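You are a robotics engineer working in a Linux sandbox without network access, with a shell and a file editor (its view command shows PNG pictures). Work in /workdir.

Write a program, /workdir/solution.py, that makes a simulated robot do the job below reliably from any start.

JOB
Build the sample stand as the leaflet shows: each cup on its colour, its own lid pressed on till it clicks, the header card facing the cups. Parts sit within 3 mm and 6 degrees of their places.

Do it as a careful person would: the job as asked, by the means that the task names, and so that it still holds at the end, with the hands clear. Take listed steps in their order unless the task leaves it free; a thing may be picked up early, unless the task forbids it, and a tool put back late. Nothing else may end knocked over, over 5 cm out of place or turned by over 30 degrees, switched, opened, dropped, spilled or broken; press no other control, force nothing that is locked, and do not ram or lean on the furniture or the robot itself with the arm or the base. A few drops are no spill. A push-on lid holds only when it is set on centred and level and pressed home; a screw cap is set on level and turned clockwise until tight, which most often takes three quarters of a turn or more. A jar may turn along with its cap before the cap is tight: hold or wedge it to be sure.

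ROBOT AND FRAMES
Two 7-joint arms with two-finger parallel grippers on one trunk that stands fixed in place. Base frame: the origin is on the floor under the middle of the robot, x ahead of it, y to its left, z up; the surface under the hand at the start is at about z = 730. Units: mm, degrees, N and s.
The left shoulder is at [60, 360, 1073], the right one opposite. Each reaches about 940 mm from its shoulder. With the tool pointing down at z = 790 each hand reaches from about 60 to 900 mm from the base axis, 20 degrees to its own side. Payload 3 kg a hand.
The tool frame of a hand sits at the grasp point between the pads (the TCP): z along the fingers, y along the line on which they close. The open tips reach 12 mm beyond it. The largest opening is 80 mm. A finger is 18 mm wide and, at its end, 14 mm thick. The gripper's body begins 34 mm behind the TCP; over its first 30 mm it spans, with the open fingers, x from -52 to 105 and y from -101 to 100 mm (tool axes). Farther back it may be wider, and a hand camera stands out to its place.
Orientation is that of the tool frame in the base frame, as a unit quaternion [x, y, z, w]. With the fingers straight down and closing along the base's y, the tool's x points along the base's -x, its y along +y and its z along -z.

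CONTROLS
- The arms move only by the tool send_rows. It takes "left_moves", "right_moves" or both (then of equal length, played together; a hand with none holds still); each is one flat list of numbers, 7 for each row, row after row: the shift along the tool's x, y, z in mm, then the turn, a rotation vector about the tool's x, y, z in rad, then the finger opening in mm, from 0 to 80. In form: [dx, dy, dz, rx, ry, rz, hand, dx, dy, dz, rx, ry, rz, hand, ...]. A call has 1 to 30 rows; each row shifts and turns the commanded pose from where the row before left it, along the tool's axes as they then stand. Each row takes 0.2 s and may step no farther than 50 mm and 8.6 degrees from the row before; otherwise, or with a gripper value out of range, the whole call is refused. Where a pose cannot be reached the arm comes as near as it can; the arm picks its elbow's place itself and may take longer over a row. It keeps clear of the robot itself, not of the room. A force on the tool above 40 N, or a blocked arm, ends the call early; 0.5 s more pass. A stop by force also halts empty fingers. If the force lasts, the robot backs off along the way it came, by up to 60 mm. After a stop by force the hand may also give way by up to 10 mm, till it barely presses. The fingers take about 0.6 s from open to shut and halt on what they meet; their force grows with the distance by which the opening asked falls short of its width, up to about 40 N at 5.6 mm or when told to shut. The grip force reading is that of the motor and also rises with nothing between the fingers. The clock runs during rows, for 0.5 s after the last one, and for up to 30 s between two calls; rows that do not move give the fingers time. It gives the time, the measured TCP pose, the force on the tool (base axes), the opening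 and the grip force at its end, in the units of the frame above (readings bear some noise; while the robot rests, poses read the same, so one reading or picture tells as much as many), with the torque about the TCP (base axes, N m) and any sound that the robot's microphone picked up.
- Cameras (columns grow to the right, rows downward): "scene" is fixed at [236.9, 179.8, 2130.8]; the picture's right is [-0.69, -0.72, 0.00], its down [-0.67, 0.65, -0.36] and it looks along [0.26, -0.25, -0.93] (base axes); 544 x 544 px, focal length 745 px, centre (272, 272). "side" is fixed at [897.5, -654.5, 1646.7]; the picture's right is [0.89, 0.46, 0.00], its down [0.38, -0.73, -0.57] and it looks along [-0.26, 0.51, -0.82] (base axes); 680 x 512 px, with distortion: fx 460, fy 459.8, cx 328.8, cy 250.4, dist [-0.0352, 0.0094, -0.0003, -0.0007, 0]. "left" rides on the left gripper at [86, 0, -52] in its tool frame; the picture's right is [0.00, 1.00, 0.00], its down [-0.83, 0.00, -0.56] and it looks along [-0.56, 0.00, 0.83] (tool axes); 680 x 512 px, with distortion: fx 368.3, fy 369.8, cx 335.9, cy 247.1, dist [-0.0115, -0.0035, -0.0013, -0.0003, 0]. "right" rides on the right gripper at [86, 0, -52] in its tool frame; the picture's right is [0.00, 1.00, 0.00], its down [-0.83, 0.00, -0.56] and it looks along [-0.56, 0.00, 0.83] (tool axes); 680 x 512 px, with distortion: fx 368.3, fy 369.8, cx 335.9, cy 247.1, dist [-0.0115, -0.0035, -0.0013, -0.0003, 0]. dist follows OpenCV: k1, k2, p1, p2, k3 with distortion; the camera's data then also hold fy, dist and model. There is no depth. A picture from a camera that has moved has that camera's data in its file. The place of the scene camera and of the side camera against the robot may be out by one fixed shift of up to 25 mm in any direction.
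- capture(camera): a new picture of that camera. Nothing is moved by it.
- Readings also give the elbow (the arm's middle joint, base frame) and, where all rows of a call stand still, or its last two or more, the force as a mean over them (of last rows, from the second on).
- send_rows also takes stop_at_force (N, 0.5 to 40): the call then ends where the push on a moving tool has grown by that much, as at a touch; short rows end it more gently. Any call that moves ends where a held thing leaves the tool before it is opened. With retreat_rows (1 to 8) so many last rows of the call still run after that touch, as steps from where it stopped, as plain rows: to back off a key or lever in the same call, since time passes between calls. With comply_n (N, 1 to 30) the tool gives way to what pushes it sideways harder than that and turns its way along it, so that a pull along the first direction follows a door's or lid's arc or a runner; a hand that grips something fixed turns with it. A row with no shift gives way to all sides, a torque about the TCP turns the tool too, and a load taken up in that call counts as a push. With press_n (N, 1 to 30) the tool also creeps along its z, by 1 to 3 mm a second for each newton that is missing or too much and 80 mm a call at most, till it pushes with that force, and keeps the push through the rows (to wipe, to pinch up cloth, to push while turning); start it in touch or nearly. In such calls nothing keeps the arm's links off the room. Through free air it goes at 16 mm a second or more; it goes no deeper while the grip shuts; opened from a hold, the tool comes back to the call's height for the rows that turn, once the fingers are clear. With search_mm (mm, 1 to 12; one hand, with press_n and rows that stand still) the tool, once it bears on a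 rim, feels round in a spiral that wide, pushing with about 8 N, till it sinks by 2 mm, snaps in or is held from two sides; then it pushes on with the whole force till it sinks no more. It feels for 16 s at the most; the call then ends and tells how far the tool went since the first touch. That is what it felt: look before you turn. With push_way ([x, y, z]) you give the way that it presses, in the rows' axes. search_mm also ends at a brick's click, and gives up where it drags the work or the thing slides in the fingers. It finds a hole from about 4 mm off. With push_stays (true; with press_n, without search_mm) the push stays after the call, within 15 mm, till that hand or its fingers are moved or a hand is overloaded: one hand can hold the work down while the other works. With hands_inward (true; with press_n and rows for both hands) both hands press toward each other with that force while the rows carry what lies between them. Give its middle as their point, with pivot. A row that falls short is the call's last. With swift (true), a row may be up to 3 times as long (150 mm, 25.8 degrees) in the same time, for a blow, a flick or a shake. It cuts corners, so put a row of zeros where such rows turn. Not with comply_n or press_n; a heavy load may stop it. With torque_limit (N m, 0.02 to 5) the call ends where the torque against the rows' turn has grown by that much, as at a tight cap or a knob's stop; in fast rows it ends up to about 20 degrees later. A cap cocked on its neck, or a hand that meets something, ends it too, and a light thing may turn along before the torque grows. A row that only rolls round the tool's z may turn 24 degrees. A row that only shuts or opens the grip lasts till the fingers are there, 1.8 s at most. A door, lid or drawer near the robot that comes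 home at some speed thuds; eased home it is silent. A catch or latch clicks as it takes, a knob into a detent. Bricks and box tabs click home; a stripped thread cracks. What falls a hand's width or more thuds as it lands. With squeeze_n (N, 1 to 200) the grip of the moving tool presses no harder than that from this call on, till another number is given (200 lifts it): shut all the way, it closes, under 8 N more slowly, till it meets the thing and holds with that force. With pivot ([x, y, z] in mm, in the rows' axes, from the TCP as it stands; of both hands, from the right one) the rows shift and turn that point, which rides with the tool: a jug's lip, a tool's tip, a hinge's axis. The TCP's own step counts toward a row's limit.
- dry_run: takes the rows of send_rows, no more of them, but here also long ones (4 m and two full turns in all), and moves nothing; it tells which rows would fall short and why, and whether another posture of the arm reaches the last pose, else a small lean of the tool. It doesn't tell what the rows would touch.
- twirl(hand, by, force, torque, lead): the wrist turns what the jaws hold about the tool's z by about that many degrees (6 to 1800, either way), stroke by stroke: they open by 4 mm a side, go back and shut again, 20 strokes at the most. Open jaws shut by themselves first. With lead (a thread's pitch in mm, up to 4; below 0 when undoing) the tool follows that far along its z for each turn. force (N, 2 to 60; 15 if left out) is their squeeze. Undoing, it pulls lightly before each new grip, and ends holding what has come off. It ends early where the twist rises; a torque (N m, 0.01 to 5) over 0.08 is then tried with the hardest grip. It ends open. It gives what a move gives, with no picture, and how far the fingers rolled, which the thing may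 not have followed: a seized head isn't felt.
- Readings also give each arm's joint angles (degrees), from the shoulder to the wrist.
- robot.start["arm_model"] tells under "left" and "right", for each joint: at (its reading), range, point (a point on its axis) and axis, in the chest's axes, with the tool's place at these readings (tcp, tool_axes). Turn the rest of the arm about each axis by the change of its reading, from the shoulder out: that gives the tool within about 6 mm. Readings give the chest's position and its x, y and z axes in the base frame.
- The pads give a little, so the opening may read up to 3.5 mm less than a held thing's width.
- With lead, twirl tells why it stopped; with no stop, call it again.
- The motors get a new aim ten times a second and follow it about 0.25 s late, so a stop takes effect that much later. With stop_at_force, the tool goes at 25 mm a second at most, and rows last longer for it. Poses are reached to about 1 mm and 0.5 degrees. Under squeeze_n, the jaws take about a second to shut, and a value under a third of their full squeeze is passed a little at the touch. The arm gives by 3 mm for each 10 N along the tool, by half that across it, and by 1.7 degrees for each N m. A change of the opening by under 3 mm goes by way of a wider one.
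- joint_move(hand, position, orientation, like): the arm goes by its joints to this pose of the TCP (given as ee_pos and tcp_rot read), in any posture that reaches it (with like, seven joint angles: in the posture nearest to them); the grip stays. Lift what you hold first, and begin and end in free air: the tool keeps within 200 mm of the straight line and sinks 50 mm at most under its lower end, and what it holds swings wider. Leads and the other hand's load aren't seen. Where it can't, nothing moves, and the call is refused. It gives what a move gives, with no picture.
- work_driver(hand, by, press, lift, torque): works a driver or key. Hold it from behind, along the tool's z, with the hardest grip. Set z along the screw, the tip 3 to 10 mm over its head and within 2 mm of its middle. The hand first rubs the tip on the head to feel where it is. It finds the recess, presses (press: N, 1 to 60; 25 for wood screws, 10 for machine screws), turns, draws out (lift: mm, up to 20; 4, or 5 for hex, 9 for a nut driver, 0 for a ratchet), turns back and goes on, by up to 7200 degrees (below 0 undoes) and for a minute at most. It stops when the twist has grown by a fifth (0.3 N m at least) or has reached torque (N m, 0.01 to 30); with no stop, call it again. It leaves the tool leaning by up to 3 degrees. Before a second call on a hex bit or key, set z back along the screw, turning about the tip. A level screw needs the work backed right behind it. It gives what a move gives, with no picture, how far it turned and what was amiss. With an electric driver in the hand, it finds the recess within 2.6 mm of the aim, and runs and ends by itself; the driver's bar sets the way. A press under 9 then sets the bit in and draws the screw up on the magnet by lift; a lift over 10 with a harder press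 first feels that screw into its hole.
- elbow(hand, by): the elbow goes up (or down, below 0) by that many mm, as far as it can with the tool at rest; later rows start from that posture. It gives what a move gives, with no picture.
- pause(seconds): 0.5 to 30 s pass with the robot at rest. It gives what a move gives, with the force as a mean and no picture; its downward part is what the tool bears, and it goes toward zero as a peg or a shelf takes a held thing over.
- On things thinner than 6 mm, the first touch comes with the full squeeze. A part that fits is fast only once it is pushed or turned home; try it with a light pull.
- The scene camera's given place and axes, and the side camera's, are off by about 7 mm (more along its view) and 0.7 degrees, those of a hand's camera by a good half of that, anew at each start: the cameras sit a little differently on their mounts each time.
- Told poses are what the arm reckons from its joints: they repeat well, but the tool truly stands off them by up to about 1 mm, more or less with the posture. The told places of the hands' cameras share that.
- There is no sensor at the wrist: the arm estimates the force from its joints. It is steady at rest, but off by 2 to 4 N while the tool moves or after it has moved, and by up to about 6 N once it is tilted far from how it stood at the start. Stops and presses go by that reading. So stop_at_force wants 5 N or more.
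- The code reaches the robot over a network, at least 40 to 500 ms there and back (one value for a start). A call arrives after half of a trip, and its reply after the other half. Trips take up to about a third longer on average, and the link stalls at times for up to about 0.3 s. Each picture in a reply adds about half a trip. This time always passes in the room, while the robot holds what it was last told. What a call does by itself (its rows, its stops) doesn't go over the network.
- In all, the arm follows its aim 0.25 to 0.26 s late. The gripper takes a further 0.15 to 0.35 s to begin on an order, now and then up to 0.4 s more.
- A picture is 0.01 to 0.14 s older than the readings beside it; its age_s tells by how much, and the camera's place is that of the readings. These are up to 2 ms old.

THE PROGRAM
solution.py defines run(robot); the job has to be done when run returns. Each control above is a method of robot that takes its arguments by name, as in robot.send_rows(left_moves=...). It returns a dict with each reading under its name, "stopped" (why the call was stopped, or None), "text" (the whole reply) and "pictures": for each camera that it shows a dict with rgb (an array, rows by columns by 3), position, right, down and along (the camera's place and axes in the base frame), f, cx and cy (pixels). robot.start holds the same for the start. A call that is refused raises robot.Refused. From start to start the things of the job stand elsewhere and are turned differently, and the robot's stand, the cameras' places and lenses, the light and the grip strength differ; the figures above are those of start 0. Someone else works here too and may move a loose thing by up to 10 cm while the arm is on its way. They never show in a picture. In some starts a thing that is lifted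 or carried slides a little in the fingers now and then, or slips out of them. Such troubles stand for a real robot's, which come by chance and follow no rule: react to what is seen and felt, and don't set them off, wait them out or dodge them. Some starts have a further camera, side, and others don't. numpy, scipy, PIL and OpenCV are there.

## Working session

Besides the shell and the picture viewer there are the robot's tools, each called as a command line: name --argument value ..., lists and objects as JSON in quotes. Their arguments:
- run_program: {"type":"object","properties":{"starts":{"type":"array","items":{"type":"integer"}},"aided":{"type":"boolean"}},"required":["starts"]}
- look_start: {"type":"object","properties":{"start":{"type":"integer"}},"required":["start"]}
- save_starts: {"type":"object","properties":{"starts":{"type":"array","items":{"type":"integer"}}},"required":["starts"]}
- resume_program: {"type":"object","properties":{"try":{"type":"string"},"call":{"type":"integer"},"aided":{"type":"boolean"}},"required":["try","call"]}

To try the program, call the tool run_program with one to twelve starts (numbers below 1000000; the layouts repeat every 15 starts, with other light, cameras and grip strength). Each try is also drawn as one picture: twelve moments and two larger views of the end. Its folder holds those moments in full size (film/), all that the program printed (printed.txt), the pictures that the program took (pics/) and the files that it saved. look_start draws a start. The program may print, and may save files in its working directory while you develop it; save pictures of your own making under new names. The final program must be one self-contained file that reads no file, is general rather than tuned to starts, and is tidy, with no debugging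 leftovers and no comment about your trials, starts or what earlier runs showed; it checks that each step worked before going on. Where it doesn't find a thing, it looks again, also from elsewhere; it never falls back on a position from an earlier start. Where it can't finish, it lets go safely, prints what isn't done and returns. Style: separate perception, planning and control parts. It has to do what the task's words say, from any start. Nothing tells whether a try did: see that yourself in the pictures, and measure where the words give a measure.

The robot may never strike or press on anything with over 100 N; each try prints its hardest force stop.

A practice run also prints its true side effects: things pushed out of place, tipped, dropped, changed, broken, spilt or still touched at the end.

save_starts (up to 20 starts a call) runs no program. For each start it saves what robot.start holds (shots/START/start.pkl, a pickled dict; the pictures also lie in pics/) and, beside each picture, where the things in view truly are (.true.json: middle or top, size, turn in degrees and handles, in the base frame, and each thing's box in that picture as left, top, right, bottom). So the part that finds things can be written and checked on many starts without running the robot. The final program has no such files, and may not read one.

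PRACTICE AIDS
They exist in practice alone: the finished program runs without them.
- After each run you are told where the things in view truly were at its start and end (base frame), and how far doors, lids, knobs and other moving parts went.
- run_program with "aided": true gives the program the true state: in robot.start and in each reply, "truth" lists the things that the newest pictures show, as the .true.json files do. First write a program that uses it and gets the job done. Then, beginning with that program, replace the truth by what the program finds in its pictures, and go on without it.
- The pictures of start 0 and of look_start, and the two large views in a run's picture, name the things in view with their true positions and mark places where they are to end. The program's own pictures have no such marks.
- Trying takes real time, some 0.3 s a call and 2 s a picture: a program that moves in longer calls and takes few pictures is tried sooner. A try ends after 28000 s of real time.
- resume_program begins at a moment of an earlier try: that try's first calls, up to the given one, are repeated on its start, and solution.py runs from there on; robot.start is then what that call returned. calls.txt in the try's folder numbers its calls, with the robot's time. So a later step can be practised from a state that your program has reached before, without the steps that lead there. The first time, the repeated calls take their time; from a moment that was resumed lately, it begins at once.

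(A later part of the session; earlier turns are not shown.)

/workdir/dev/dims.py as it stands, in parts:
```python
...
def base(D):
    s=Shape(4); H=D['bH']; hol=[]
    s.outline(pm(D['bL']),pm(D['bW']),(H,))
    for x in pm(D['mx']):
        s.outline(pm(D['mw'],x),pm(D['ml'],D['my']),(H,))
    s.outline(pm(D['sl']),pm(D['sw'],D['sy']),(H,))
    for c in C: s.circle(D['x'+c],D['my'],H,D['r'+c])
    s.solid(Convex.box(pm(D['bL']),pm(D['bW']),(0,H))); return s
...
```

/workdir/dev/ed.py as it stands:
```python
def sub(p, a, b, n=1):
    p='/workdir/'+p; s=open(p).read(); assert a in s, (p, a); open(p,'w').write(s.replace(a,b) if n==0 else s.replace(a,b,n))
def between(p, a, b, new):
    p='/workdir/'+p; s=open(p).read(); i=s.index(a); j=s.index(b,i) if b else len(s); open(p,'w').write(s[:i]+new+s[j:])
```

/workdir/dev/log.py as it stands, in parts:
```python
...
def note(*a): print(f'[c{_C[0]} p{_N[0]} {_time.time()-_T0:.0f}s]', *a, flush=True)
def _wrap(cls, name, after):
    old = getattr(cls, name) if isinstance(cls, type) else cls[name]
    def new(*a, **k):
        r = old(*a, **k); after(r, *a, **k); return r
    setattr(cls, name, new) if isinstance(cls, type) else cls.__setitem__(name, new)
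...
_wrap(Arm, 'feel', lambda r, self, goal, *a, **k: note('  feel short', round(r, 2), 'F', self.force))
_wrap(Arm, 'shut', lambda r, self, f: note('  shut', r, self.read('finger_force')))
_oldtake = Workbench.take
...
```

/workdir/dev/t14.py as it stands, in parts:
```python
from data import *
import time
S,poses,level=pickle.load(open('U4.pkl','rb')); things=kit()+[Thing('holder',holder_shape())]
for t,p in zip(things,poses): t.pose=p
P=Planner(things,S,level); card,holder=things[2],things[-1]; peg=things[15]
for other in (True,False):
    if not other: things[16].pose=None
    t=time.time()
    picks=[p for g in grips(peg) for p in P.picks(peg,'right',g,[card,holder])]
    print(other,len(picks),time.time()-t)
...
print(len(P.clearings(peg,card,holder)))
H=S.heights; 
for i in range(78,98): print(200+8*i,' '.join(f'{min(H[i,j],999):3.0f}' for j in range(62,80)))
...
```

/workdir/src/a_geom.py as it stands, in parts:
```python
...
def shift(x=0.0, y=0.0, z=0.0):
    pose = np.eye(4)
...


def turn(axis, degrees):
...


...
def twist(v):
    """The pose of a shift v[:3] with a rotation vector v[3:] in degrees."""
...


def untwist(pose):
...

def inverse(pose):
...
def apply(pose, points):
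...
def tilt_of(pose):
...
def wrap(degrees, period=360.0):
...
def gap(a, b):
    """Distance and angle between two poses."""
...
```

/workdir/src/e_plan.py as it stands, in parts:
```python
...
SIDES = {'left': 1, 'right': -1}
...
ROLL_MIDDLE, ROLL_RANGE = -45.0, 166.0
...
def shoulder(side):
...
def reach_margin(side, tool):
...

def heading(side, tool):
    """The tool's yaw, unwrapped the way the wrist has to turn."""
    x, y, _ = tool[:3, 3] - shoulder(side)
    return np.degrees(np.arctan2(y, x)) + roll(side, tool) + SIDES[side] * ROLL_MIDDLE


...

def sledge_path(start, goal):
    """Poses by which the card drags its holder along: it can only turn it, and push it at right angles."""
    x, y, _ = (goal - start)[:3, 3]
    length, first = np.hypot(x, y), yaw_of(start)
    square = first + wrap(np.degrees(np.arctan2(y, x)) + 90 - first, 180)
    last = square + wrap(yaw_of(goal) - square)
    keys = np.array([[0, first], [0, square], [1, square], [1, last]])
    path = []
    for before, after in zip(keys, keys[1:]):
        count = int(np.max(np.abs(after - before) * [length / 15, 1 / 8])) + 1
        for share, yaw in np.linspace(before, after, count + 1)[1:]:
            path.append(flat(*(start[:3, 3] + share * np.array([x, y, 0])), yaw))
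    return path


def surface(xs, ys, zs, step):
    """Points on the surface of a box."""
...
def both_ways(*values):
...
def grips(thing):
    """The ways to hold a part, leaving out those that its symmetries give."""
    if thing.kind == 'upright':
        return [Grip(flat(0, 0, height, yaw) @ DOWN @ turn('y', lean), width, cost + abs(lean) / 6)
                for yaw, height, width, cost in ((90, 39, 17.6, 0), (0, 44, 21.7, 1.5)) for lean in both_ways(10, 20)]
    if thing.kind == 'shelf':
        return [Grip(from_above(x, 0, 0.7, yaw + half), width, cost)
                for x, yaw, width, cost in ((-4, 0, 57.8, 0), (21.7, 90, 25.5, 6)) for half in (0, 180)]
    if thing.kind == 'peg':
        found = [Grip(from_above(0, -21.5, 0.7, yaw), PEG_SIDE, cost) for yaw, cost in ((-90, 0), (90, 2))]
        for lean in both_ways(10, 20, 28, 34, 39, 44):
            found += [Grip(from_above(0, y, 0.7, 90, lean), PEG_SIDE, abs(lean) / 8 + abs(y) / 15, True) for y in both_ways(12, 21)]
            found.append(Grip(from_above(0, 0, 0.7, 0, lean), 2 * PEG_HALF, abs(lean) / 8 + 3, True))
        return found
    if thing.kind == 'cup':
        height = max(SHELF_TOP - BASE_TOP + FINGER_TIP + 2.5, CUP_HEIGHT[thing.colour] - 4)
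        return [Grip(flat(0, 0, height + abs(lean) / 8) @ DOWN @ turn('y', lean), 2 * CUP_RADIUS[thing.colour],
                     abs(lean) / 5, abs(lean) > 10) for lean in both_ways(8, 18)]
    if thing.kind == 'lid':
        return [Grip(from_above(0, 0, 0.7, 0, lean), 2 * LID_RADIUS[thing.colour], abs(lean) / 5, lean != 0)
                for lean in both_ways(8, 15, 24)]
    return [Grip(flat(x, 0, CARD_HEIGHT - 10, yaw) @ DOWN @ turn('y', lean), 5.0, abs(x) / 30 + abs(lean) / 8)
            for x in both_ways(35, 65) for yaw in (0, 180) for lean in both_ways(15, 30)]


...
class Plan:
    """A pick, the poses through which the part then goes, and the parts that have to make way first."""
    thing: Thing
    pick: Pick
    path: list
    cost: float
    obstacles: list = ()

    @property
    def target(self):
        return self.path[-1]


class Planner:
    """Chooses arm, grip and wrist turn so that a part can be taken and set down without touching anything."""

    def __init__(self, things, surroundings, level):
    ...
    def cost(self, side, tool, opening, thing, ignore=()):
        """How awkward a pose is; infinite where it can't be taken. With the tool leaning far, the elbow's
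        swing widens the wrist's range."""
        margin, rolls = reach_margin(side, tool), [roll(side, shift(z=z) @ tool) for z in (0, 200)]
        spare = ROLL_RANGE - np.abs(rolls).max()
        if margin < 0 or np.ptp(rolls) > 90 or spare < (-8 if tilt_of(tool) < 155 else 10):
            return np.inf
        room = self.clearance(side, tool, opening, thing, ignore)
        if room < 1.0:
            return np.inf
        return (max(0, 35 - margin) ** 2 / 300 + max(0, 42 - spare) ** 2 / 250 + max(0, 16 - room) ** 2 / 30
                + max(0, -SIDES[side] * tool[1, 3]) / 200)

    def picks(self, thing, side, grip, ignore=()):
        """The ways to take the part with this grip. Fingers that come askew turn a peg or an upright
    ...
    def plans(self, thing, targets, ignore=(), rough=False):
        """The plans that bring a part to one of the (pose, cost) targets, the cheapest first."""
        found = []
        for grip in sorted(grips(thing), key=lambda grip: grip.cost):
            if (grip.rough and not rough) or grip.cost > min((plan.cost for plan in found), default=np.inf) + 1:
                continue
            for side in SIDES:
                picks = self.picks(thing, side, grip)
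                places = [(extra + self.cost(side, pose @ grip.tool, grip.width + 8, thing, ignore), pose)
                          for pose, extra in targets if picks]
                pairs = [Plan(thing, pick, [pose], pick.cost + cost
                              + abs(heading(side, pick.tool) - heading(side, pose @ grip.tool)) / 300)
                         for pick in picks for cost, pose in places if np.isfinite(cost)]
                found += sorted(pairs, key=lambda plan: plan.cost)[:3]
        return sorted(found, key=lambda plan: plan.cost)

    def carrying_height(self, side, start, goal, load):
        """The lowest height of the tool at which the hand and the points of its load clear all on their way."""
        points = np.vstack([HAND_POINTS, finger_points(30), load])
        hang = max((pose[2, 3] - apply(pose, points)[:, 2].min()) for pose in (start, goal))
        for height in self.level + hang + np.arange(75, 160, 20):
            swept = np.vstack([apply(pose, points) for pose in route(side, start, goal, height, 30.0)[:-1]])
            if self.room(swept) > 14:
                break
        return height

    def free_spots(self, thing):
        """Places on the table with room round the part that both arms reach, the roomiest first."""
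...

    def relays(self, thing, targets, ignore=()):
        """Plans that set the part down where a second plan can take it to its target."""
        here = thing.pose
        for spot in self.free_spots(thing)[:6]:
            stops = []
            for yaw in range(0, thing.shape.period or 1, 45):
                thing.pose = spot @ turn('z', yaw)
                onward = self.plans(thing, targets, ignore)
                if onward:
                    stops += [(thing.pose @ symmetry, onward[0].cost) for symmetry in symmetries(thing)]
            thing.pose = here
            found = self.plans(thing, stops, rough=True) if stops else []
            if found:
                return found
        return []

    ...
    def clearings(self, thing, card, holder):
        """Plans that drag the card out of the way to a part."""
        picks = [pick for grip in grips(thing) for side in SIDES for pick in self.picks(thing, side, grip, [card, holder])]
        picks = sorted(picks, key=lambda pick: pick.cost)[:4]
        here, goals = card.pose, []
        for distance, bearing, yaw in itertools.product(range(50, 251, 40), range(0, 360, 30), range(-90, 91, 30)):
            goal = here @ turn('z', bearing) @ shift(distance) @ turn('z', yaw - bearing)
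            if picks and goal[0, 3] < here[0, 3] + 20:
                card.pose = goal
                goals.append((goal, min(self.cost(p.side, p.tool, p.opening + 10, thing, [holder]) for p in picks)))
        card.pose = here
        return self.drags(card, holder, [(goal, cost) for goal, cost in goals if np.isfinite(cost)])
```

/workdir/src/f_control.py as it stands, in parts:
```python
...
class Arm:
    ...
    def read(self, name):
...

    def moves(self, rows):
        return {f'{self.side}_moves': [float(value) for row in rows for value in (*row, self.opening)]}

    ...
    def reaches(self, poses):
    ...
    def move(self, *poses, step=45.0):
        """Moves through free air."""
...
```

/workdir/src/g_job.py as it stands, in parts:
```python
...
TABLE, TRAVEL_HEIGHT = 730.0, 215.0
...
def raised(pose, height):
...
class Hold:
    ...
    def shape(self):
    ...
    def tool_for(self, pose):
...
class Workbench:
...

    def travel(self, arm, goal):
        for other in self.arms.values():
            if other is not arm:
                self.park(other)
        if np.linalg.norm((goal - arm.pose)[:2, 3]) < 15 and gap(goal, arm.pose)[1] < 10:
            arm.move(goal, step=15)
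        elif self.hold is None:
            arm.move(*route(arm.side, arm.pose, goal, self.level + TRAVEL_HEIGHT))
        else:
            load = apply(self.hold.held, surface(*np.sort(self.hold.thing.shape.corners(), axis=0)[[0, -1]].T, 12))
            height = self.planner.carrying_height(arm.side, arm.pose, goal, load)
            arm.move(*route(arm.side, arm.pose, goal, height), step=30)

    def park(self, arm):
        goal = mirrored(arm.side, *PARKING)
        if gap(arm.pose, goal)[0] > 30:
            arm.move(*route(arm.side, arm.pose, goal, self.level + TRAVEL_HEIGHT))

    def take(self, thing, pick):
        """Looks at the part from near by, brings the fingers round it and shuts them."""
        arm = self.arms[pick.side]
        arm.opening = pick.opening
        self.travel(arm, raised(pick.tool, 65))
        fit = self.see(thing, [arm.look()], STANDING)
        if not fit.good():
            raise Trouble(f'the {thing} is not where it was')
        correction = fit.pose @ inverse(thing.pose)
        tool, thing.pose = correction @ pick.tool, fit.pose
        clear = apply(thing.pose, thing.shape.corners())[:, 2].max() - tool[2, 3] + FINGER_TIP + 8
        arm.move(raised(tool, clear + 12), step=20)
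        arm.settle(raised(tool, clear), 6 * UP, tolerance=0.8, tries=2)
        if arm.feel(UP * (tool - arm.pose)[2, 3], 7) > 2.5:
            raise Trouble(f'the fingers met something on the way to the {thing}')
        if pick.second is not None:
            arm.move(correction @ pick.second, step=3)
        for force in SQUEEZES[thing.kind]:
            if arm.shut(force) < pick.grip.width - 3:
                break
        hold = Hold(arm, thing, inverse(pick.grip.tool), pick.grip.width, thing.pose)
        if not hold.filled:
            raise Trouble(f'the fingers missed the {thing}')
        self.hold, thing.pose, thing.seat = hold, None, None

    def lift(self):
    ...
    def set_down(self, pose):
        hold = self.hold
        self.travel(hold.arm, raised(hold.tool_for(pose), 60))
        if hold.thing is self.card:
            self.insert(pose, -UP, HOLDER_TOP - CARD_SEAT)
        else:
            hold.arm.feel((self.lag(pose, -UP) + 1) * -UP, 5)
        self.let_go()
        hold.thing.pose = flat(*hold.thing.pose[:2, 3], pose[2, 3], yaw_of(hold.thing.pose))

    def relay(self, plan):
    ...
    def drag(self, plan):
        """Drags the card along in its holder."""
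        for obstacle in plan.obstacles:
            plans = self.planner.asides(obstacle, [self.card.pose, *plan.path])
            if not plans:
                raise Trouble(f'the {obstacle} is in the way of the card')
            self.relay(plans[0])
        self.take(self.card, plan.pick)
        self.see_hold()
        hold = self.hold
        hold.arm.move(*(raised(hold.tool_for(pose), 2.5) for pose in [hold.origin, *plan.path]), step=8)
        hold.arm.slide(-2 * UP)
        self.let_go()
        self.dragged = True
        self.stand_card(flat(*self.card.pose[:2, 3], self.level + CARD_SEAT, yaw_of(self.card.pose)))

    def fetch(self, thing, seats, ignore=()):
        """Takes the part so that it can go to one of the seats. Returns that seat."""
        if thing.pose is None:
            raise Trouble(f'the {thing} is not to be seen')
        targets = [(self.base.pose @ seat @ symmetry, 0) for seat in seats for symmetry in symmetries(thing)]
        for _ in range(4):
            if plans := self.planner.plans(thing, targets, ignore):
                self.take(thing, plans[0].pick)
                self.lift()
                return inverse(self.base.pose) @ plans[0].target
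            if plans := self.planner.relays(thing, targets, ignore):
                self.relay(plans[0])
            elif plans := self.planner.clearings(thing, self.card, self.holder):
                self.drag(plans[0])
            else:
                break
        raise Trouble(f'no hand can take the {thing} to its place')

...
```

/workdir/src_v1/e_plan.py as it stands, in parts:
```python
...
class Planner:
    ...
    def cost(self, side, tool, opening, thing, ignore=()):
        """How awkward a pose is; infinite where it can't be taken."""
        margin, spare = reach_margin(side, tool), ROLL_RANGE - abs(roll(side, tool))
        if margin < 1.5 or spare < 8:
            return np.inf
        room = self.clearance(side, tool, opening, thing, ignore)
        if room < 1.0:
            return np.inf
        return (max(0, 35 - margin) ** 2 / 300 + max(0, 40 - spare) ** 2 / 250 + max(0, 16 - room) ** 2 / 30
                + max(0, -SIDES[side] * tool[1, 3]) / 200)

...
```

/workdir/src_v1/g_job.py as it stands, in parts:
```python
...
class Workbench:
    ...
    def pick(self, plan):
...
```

View /tmp/v.png

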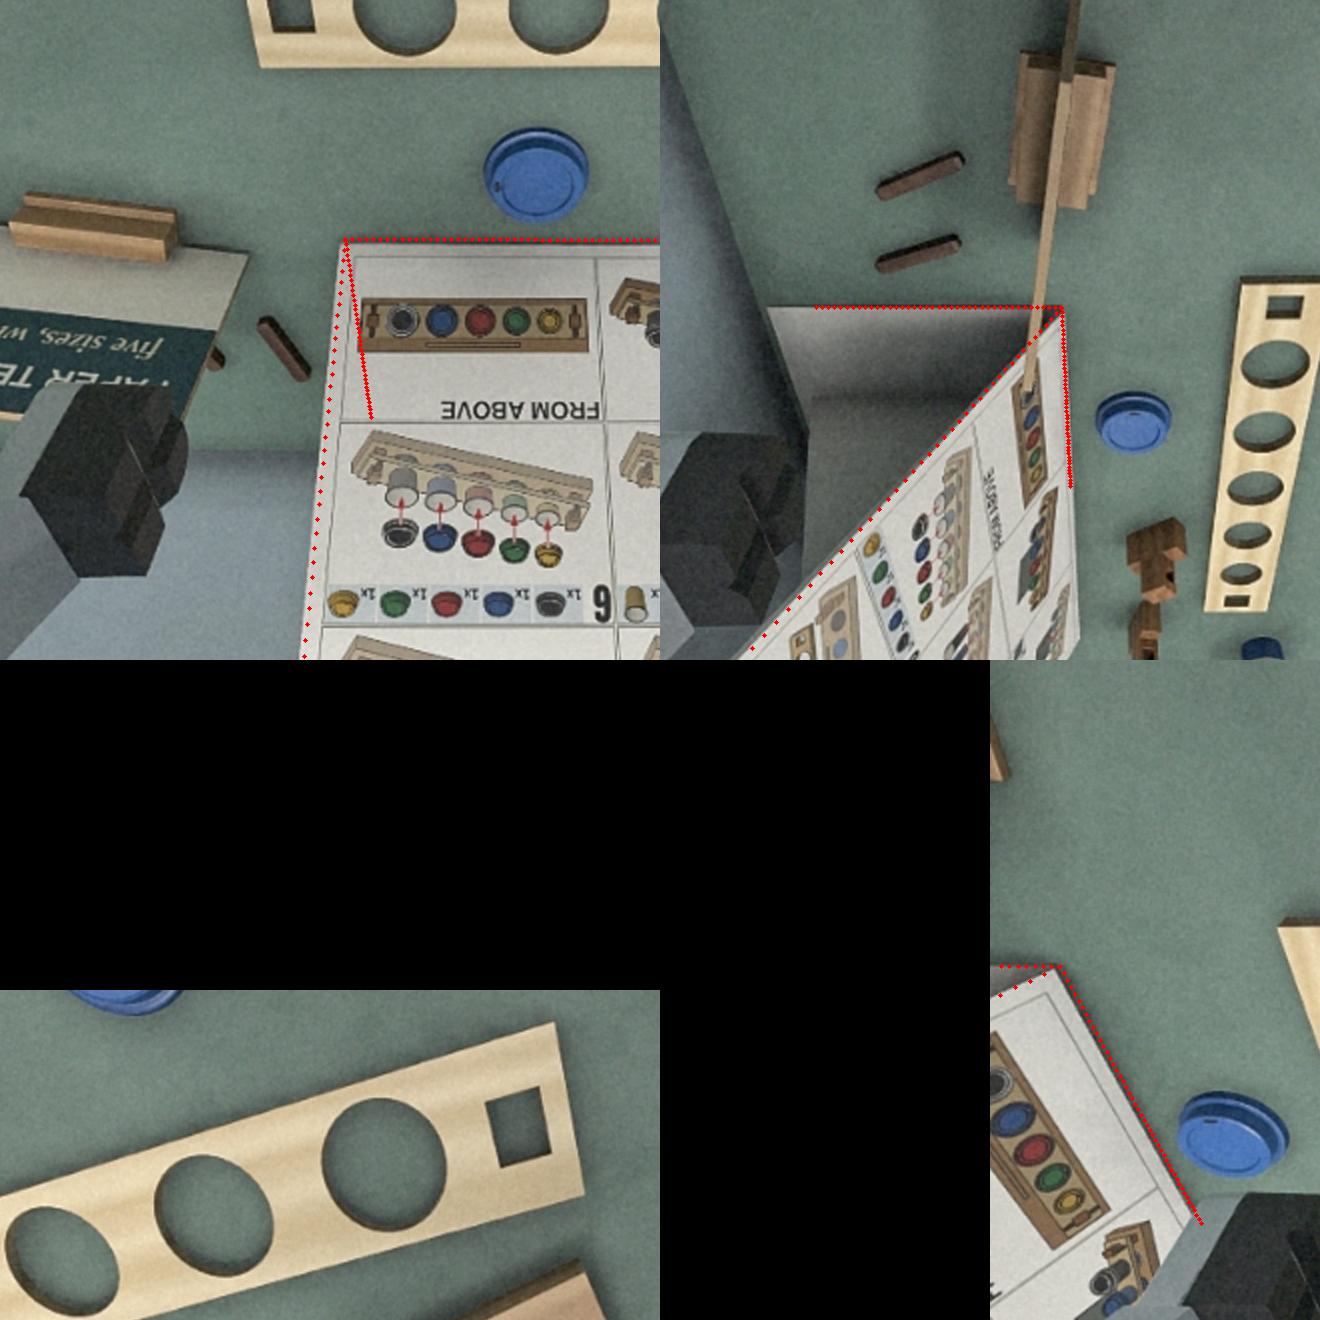

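```bash
cd /workdir/dev; python3 - <<'EOF'
from ed import *
P='src/e_plan.py'
between(P, "def heading(", "def sledge_path(", '''def heading(side, tool, near):
    """The tool's yaw, unwrapped the way the wrist has to turn if its roll is near a given one."""
    x, y, _ = tool[:3, 3] - shoulder(side)
    return np.degrees(np.arctan2(y, x)) + near + wrap(roll(side, tool) - near)


def route(side, start, goal, height, start_roll=None, step=150.0):
    """Poses up to a height, straight across with the wrist turning the way in which it is free, and down."""
    up, over = (shift(z=max(0.0, height - pose[2, 3])) @ pose for pose in (start, goal))
    start_roll = roll(side, start) if start_roll is None else start_roll
    yaw = heading(side, over, roll(side, goal)) - heading(side, up, start_roll)
    rest = untwist(inverse(turn('z', yaw) @ up) @ over)[3:]
    poses = []
    for share in np.linspace(0, 1, int(max(abs(yaw) * 3, gap(up, over)[0]) / step) + 2):
        pose = turn('z', share * yaw) @ up @ twist([0, 0, 0, *(share * rest)])
        pose[:3, 3] = up[:3, 3] + share * (over - up)[:3, 3]
        poses.append(pose)
    return [*poses, goal]


''')
between(P, "        margin, rolls = reach_margin", "        room = self.clearance", '''        margin, spare = reach_margin(side, tool), ROLL_RANGE - abs(roll(side, tool))
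        if margin < (0 if spare > -6 else 10) or (spare < 10 and tilt_of(tool) > 155):
            return np.inf
''')
sub(P, "abs(heading(side, pick.tool) - heading(side, pose @ grip.tool)) / 300", "abs(roll(side, pick.tool) - roll(side, pose @ grip.tool)) / 300")
sub(P, "route(side, start, goal, height, 30.0)[:-1]", "route(side, start, goal, height, start_roll, 30.0)[:-1]")
sub(P, "def carrying_height(self, side, start, goal, load):", "def carrying_height(self, side, start, start_roll, goal, load):")
sub(P, "both_ways(12, 21)", "both_ways(12, 23)")
between(P, "    def relays(", "        here = thing.pose", '''    def best_picks(self, thing, ignore=()):
        """The few easiest ways to take a part at all."""
        found = []
        for grip in sorted(grips(thing), key=lambda grip: grip.cost):
            if grip.cost < min((pick.cost for pick in found), default=np.inf) + 1:
                found += [pick for side in SIDES for pick in self.picks(thing, side, grip, ignore)]
        return sorted(found, key=lambda pick: pick.cost)[:4]

    def relays(self, thing, targets, ignore=()):
        """Plans that set the part down where a second plan can take it to its target."""
''')
sub(P, "        for spot in self.free_spots(thing)[:6]:", "        for spot in self.free_spots(thing)[:6] if self.best_picks(thing) else ():")
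between(P, "        picks = [pick for grip in grips(thing) for side in SIDES for pick in self.picks(thing, side, grip, [card, holder])]", "        here, goals", "        picks = self.best_picks(thing, [card, holder])\n")
sub(P, "p.opening + 10, thing, [holder])", "p.opening, thing, [holder])")
F='src/f_control.py'
sub(F, "    def moves(self, rows):", '''    @property
    def roll(self):
        return SIDES[self.side] * (self.read('joint angles')[-1] - ROLL_MIDDLE)

    def route(self, goal, height):
        return route(self.side, self.pose, goal, height, self.roll)

    def moves(self, rows):''')
G='src/g_job.py'
sub(G, "route(arm.side, arm.pose, goal, self.level + TRAVEL_HEIGHT)", "arm.route(goal, self.level + TRAVEL_HEIGHT)", 0)
sub(G, "carrying_height(arm.side, arm.pose, goal, load)", "carrying_height(arm.side, arm.pose, arm.roll, goal, load)")
sub(G, "route(arm.side, arm.pose, goal, height)", "arm.route(goal, height)")
between(G, "    def travel(self", "        if np.linalg.norm((goal", '''    def make_way(self, arm):
        for other in self.arms.values():
            if other is not arm:
                self.park(other)

    def choose(self, plans):
        """The cheapest plan that the robot's own reckoning agrees with."""
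        height = self.level + TRAVEL_HEIGHT
        for plan in plans[:6]:
            arm, tool = self.arms[plan.pick.side], plan.pick.tool
            self.make_way(arm)
            if arm.reaches(arm.route(tool, height) + route(arm.side, tool, plan.target @ plan.pick.grip.tool, height)):
                return plan
        return plans[0]

    def travel(self, arm, goal):
        self.make_way(arm)
''')
sub(G, '''                self.take(thing, plans[0].pick)
                self.lift()
                return inverse(self.base.pose) @ plans[0].target''', '''                plan = self.choose(plans)
                self.take(thing, plan.pick)
                self.lift()
                return inverse(self.base.pose) @ plan.target''')
sub(G, "self.relay(plans[0])", "self.relay(self.choose(plans))", 0)
sub(G, "self.drag(plans[0])", "self.drag(self.choose(plans))", 0)
sub('src/h_steps.py', "self.drag(plans[0])", "self.drag(self.choose(plans))", 0)
sub(G, "self.travel(arm, raised(pick.tool, 65))", "self.travel(arm, pick.tool, 65)")
between(G, "    def travel(self", "    def park(", '''    def travel(self, arm, goal, above=0.0):
        """Takes a hand, with what it holds, over all things to a pose or to so far above it."""
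        self.make_way(arm)
        end = raised(goal, above)
        if np.linalg.norm((end - arm.pose)[:2, 3]) < 15 and gap(end, arm.pose)[1] < 10:
            arm.move(end, step=15)
        elif self.hold is None:
            arm.move(*arm.route(goal, max(end[2, 3], self.level + TRAVEL_HEIGHT))[:-1], end)
        else:
            corners = self.hold.thing.shape.corners()
            load = apply(self.hold.held, surface(*zip(corners.min(0), corners.max(0)), 12))
            height = self.planner.carrying_height(arm.side, arm.pose, arm.roll, goal, load)
            arm.move(*arm.route(goal, max(end[2, 3], height))[:-1], end, step=30)

''')
sub(G, "self.travel(hold.arm, raised(hold.tool_for(pose), 60))", "self.travel(hold.arm, hold.tool_for(pose), 50)")
sub('dev/log.py', "_wrap(Arm, 'shut'", "_wrap(Arm, 'reaches', lambda r, self, *a: r or note('  NOT REACHED'))\n_wrap(Arm, 'shut'")
EOF
cd ..; dev/build.sh; cd dev; python3 t14.py | head -14;  (python3 t6.py "[4,6]" > /tmp/a.txt 2>&1 & python3 t6.py "[7,11]" > /tmp/b.txt 2>&1; wait); cat /tmp/a.txt /tmp/b.txt
```

```text
True 1 1.3616957664489746
   23.5 [ 902.85 -247.32  745.43] 44 -170 29.101422105489064 4.235370727349732 4.235370727349732
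False 1 1.237032413482666
   23.5 [ 902.85 -247.32  745.43] 44 -170 29.101422105489064 4.235370727349732 4.235370727349732
14
824   0   0   0   0   0   0   0   0   0   0   0   0   0   0   0   0   0   0
832   0   0   0   0   0   0   0   0   0   0   0   0   0   0   0   0   0   0
840   0   0   0   0   0   0   0   0   0   4   4   4   4   4   4   4   4   4
848   0   0   0   0   0   0   0   0   0  19  19  19  19  19  19  19  19  19
856   0   0   0   0   0   0   0   0   0  33  33  33  33  33  33  33  33  33
864   0   0   0   0   0   0   0   0   0  48  48  48  48  48  48  48  48  48
872   0   0   0   0   0   0   0   0   0  62  62  62  62  62  62  62  62  62
880   0   0   0   0   0   0   0   0   0  76  76  76  76  76  76  76  76  76
888   0   0   0   0   0   0   0   0   0  91  91  91  91  91  91  91  91  91

== 4 upr  l c1.7   | upr  l c1.2   | she  r c0.0   | DRAG [ -85. -147.  -60.] 20 [] c16.9 0.0 6s peg RELAY r c28.7  lean44 9s| peg RELAY r c10.7  lean20 4s| yelcup  l c0.0   | grecup  l c0.1   | redcup  l c0.1   | blucup  l c0.4   | blacup  l c0.8   | yellid  r c0.7   | grelid  r c0.4   | redlid RELAY r c4.5  lean15 4s| blulid  r c6.9   | blalid  r c0.0   | HOME 5 3.3840735886762667 car  r c0.1   | 
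== 6 upr  l c1.8   | upr  l c3.7   | she  r c6.0   | peg  r c0.2   | DRAG [  65. -113.   60.] 17 [] c11.1 0.0 8s peg RELAY r c20.3  lean28 10s| yelcup  l c0.1   | grecup  l c0.0   | redcup  l c0.2   | blucup  l c0.5   | blacup  l c0.8   | yellid  l c0.3   | grelid  r c0.9   | redlid RELAY r c2.0  lean8 | blulid  r c0.0   | blalid  r c0.0   | HOME 14 2.8333333333333335 car  r c0.1   | 
== 7 upr  l c2.6   | upr  l c0.1   | she  l c6.6   | peg  l c0.8   | DRAG [ -85. -147.  -60.] 20 ['red lid'] c22.9 35.0 4s aside [ 380. -264.] peg RELAY r c25.0  lean39 6s| yelcup  l c0.6   | grecup  l c0.3   | redcup  l c0.0   | blucup  l c0.0   | blacup  l c0.0   | yellid  r c0.2   | grelid  r c0.1   | redlid  r c0.0   | blulid  l c0.2   | blalid  r c0.7   | HOME 4 5.3209373541752365 car  r c3.4   2s| 
== 11 upr  l c2.2   | upr  l c1.9   | she  l c0.7   | peg RELAY l c5.8   10s| DRAG [ -0. -90.   0.] 8 ['red lid', 'black lid'] c9.9 0.0 12s aside [668. -72.] aside [ 524. -120.] peg RELAY r c6.1  lean10 20s| yelcup  l c0.5   | grecup  l c0.0   | redcup  l c0.0   | blucup  l c0.0   | blacup  l c0.0   | yellid  r c0.2   | grelid  r c0.0   | redlid  r c0.3   | blulid  r c0.5   | blalid  l c0.6   | HOME 14 1.3333333333333333 car  r c1.1   | 
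```

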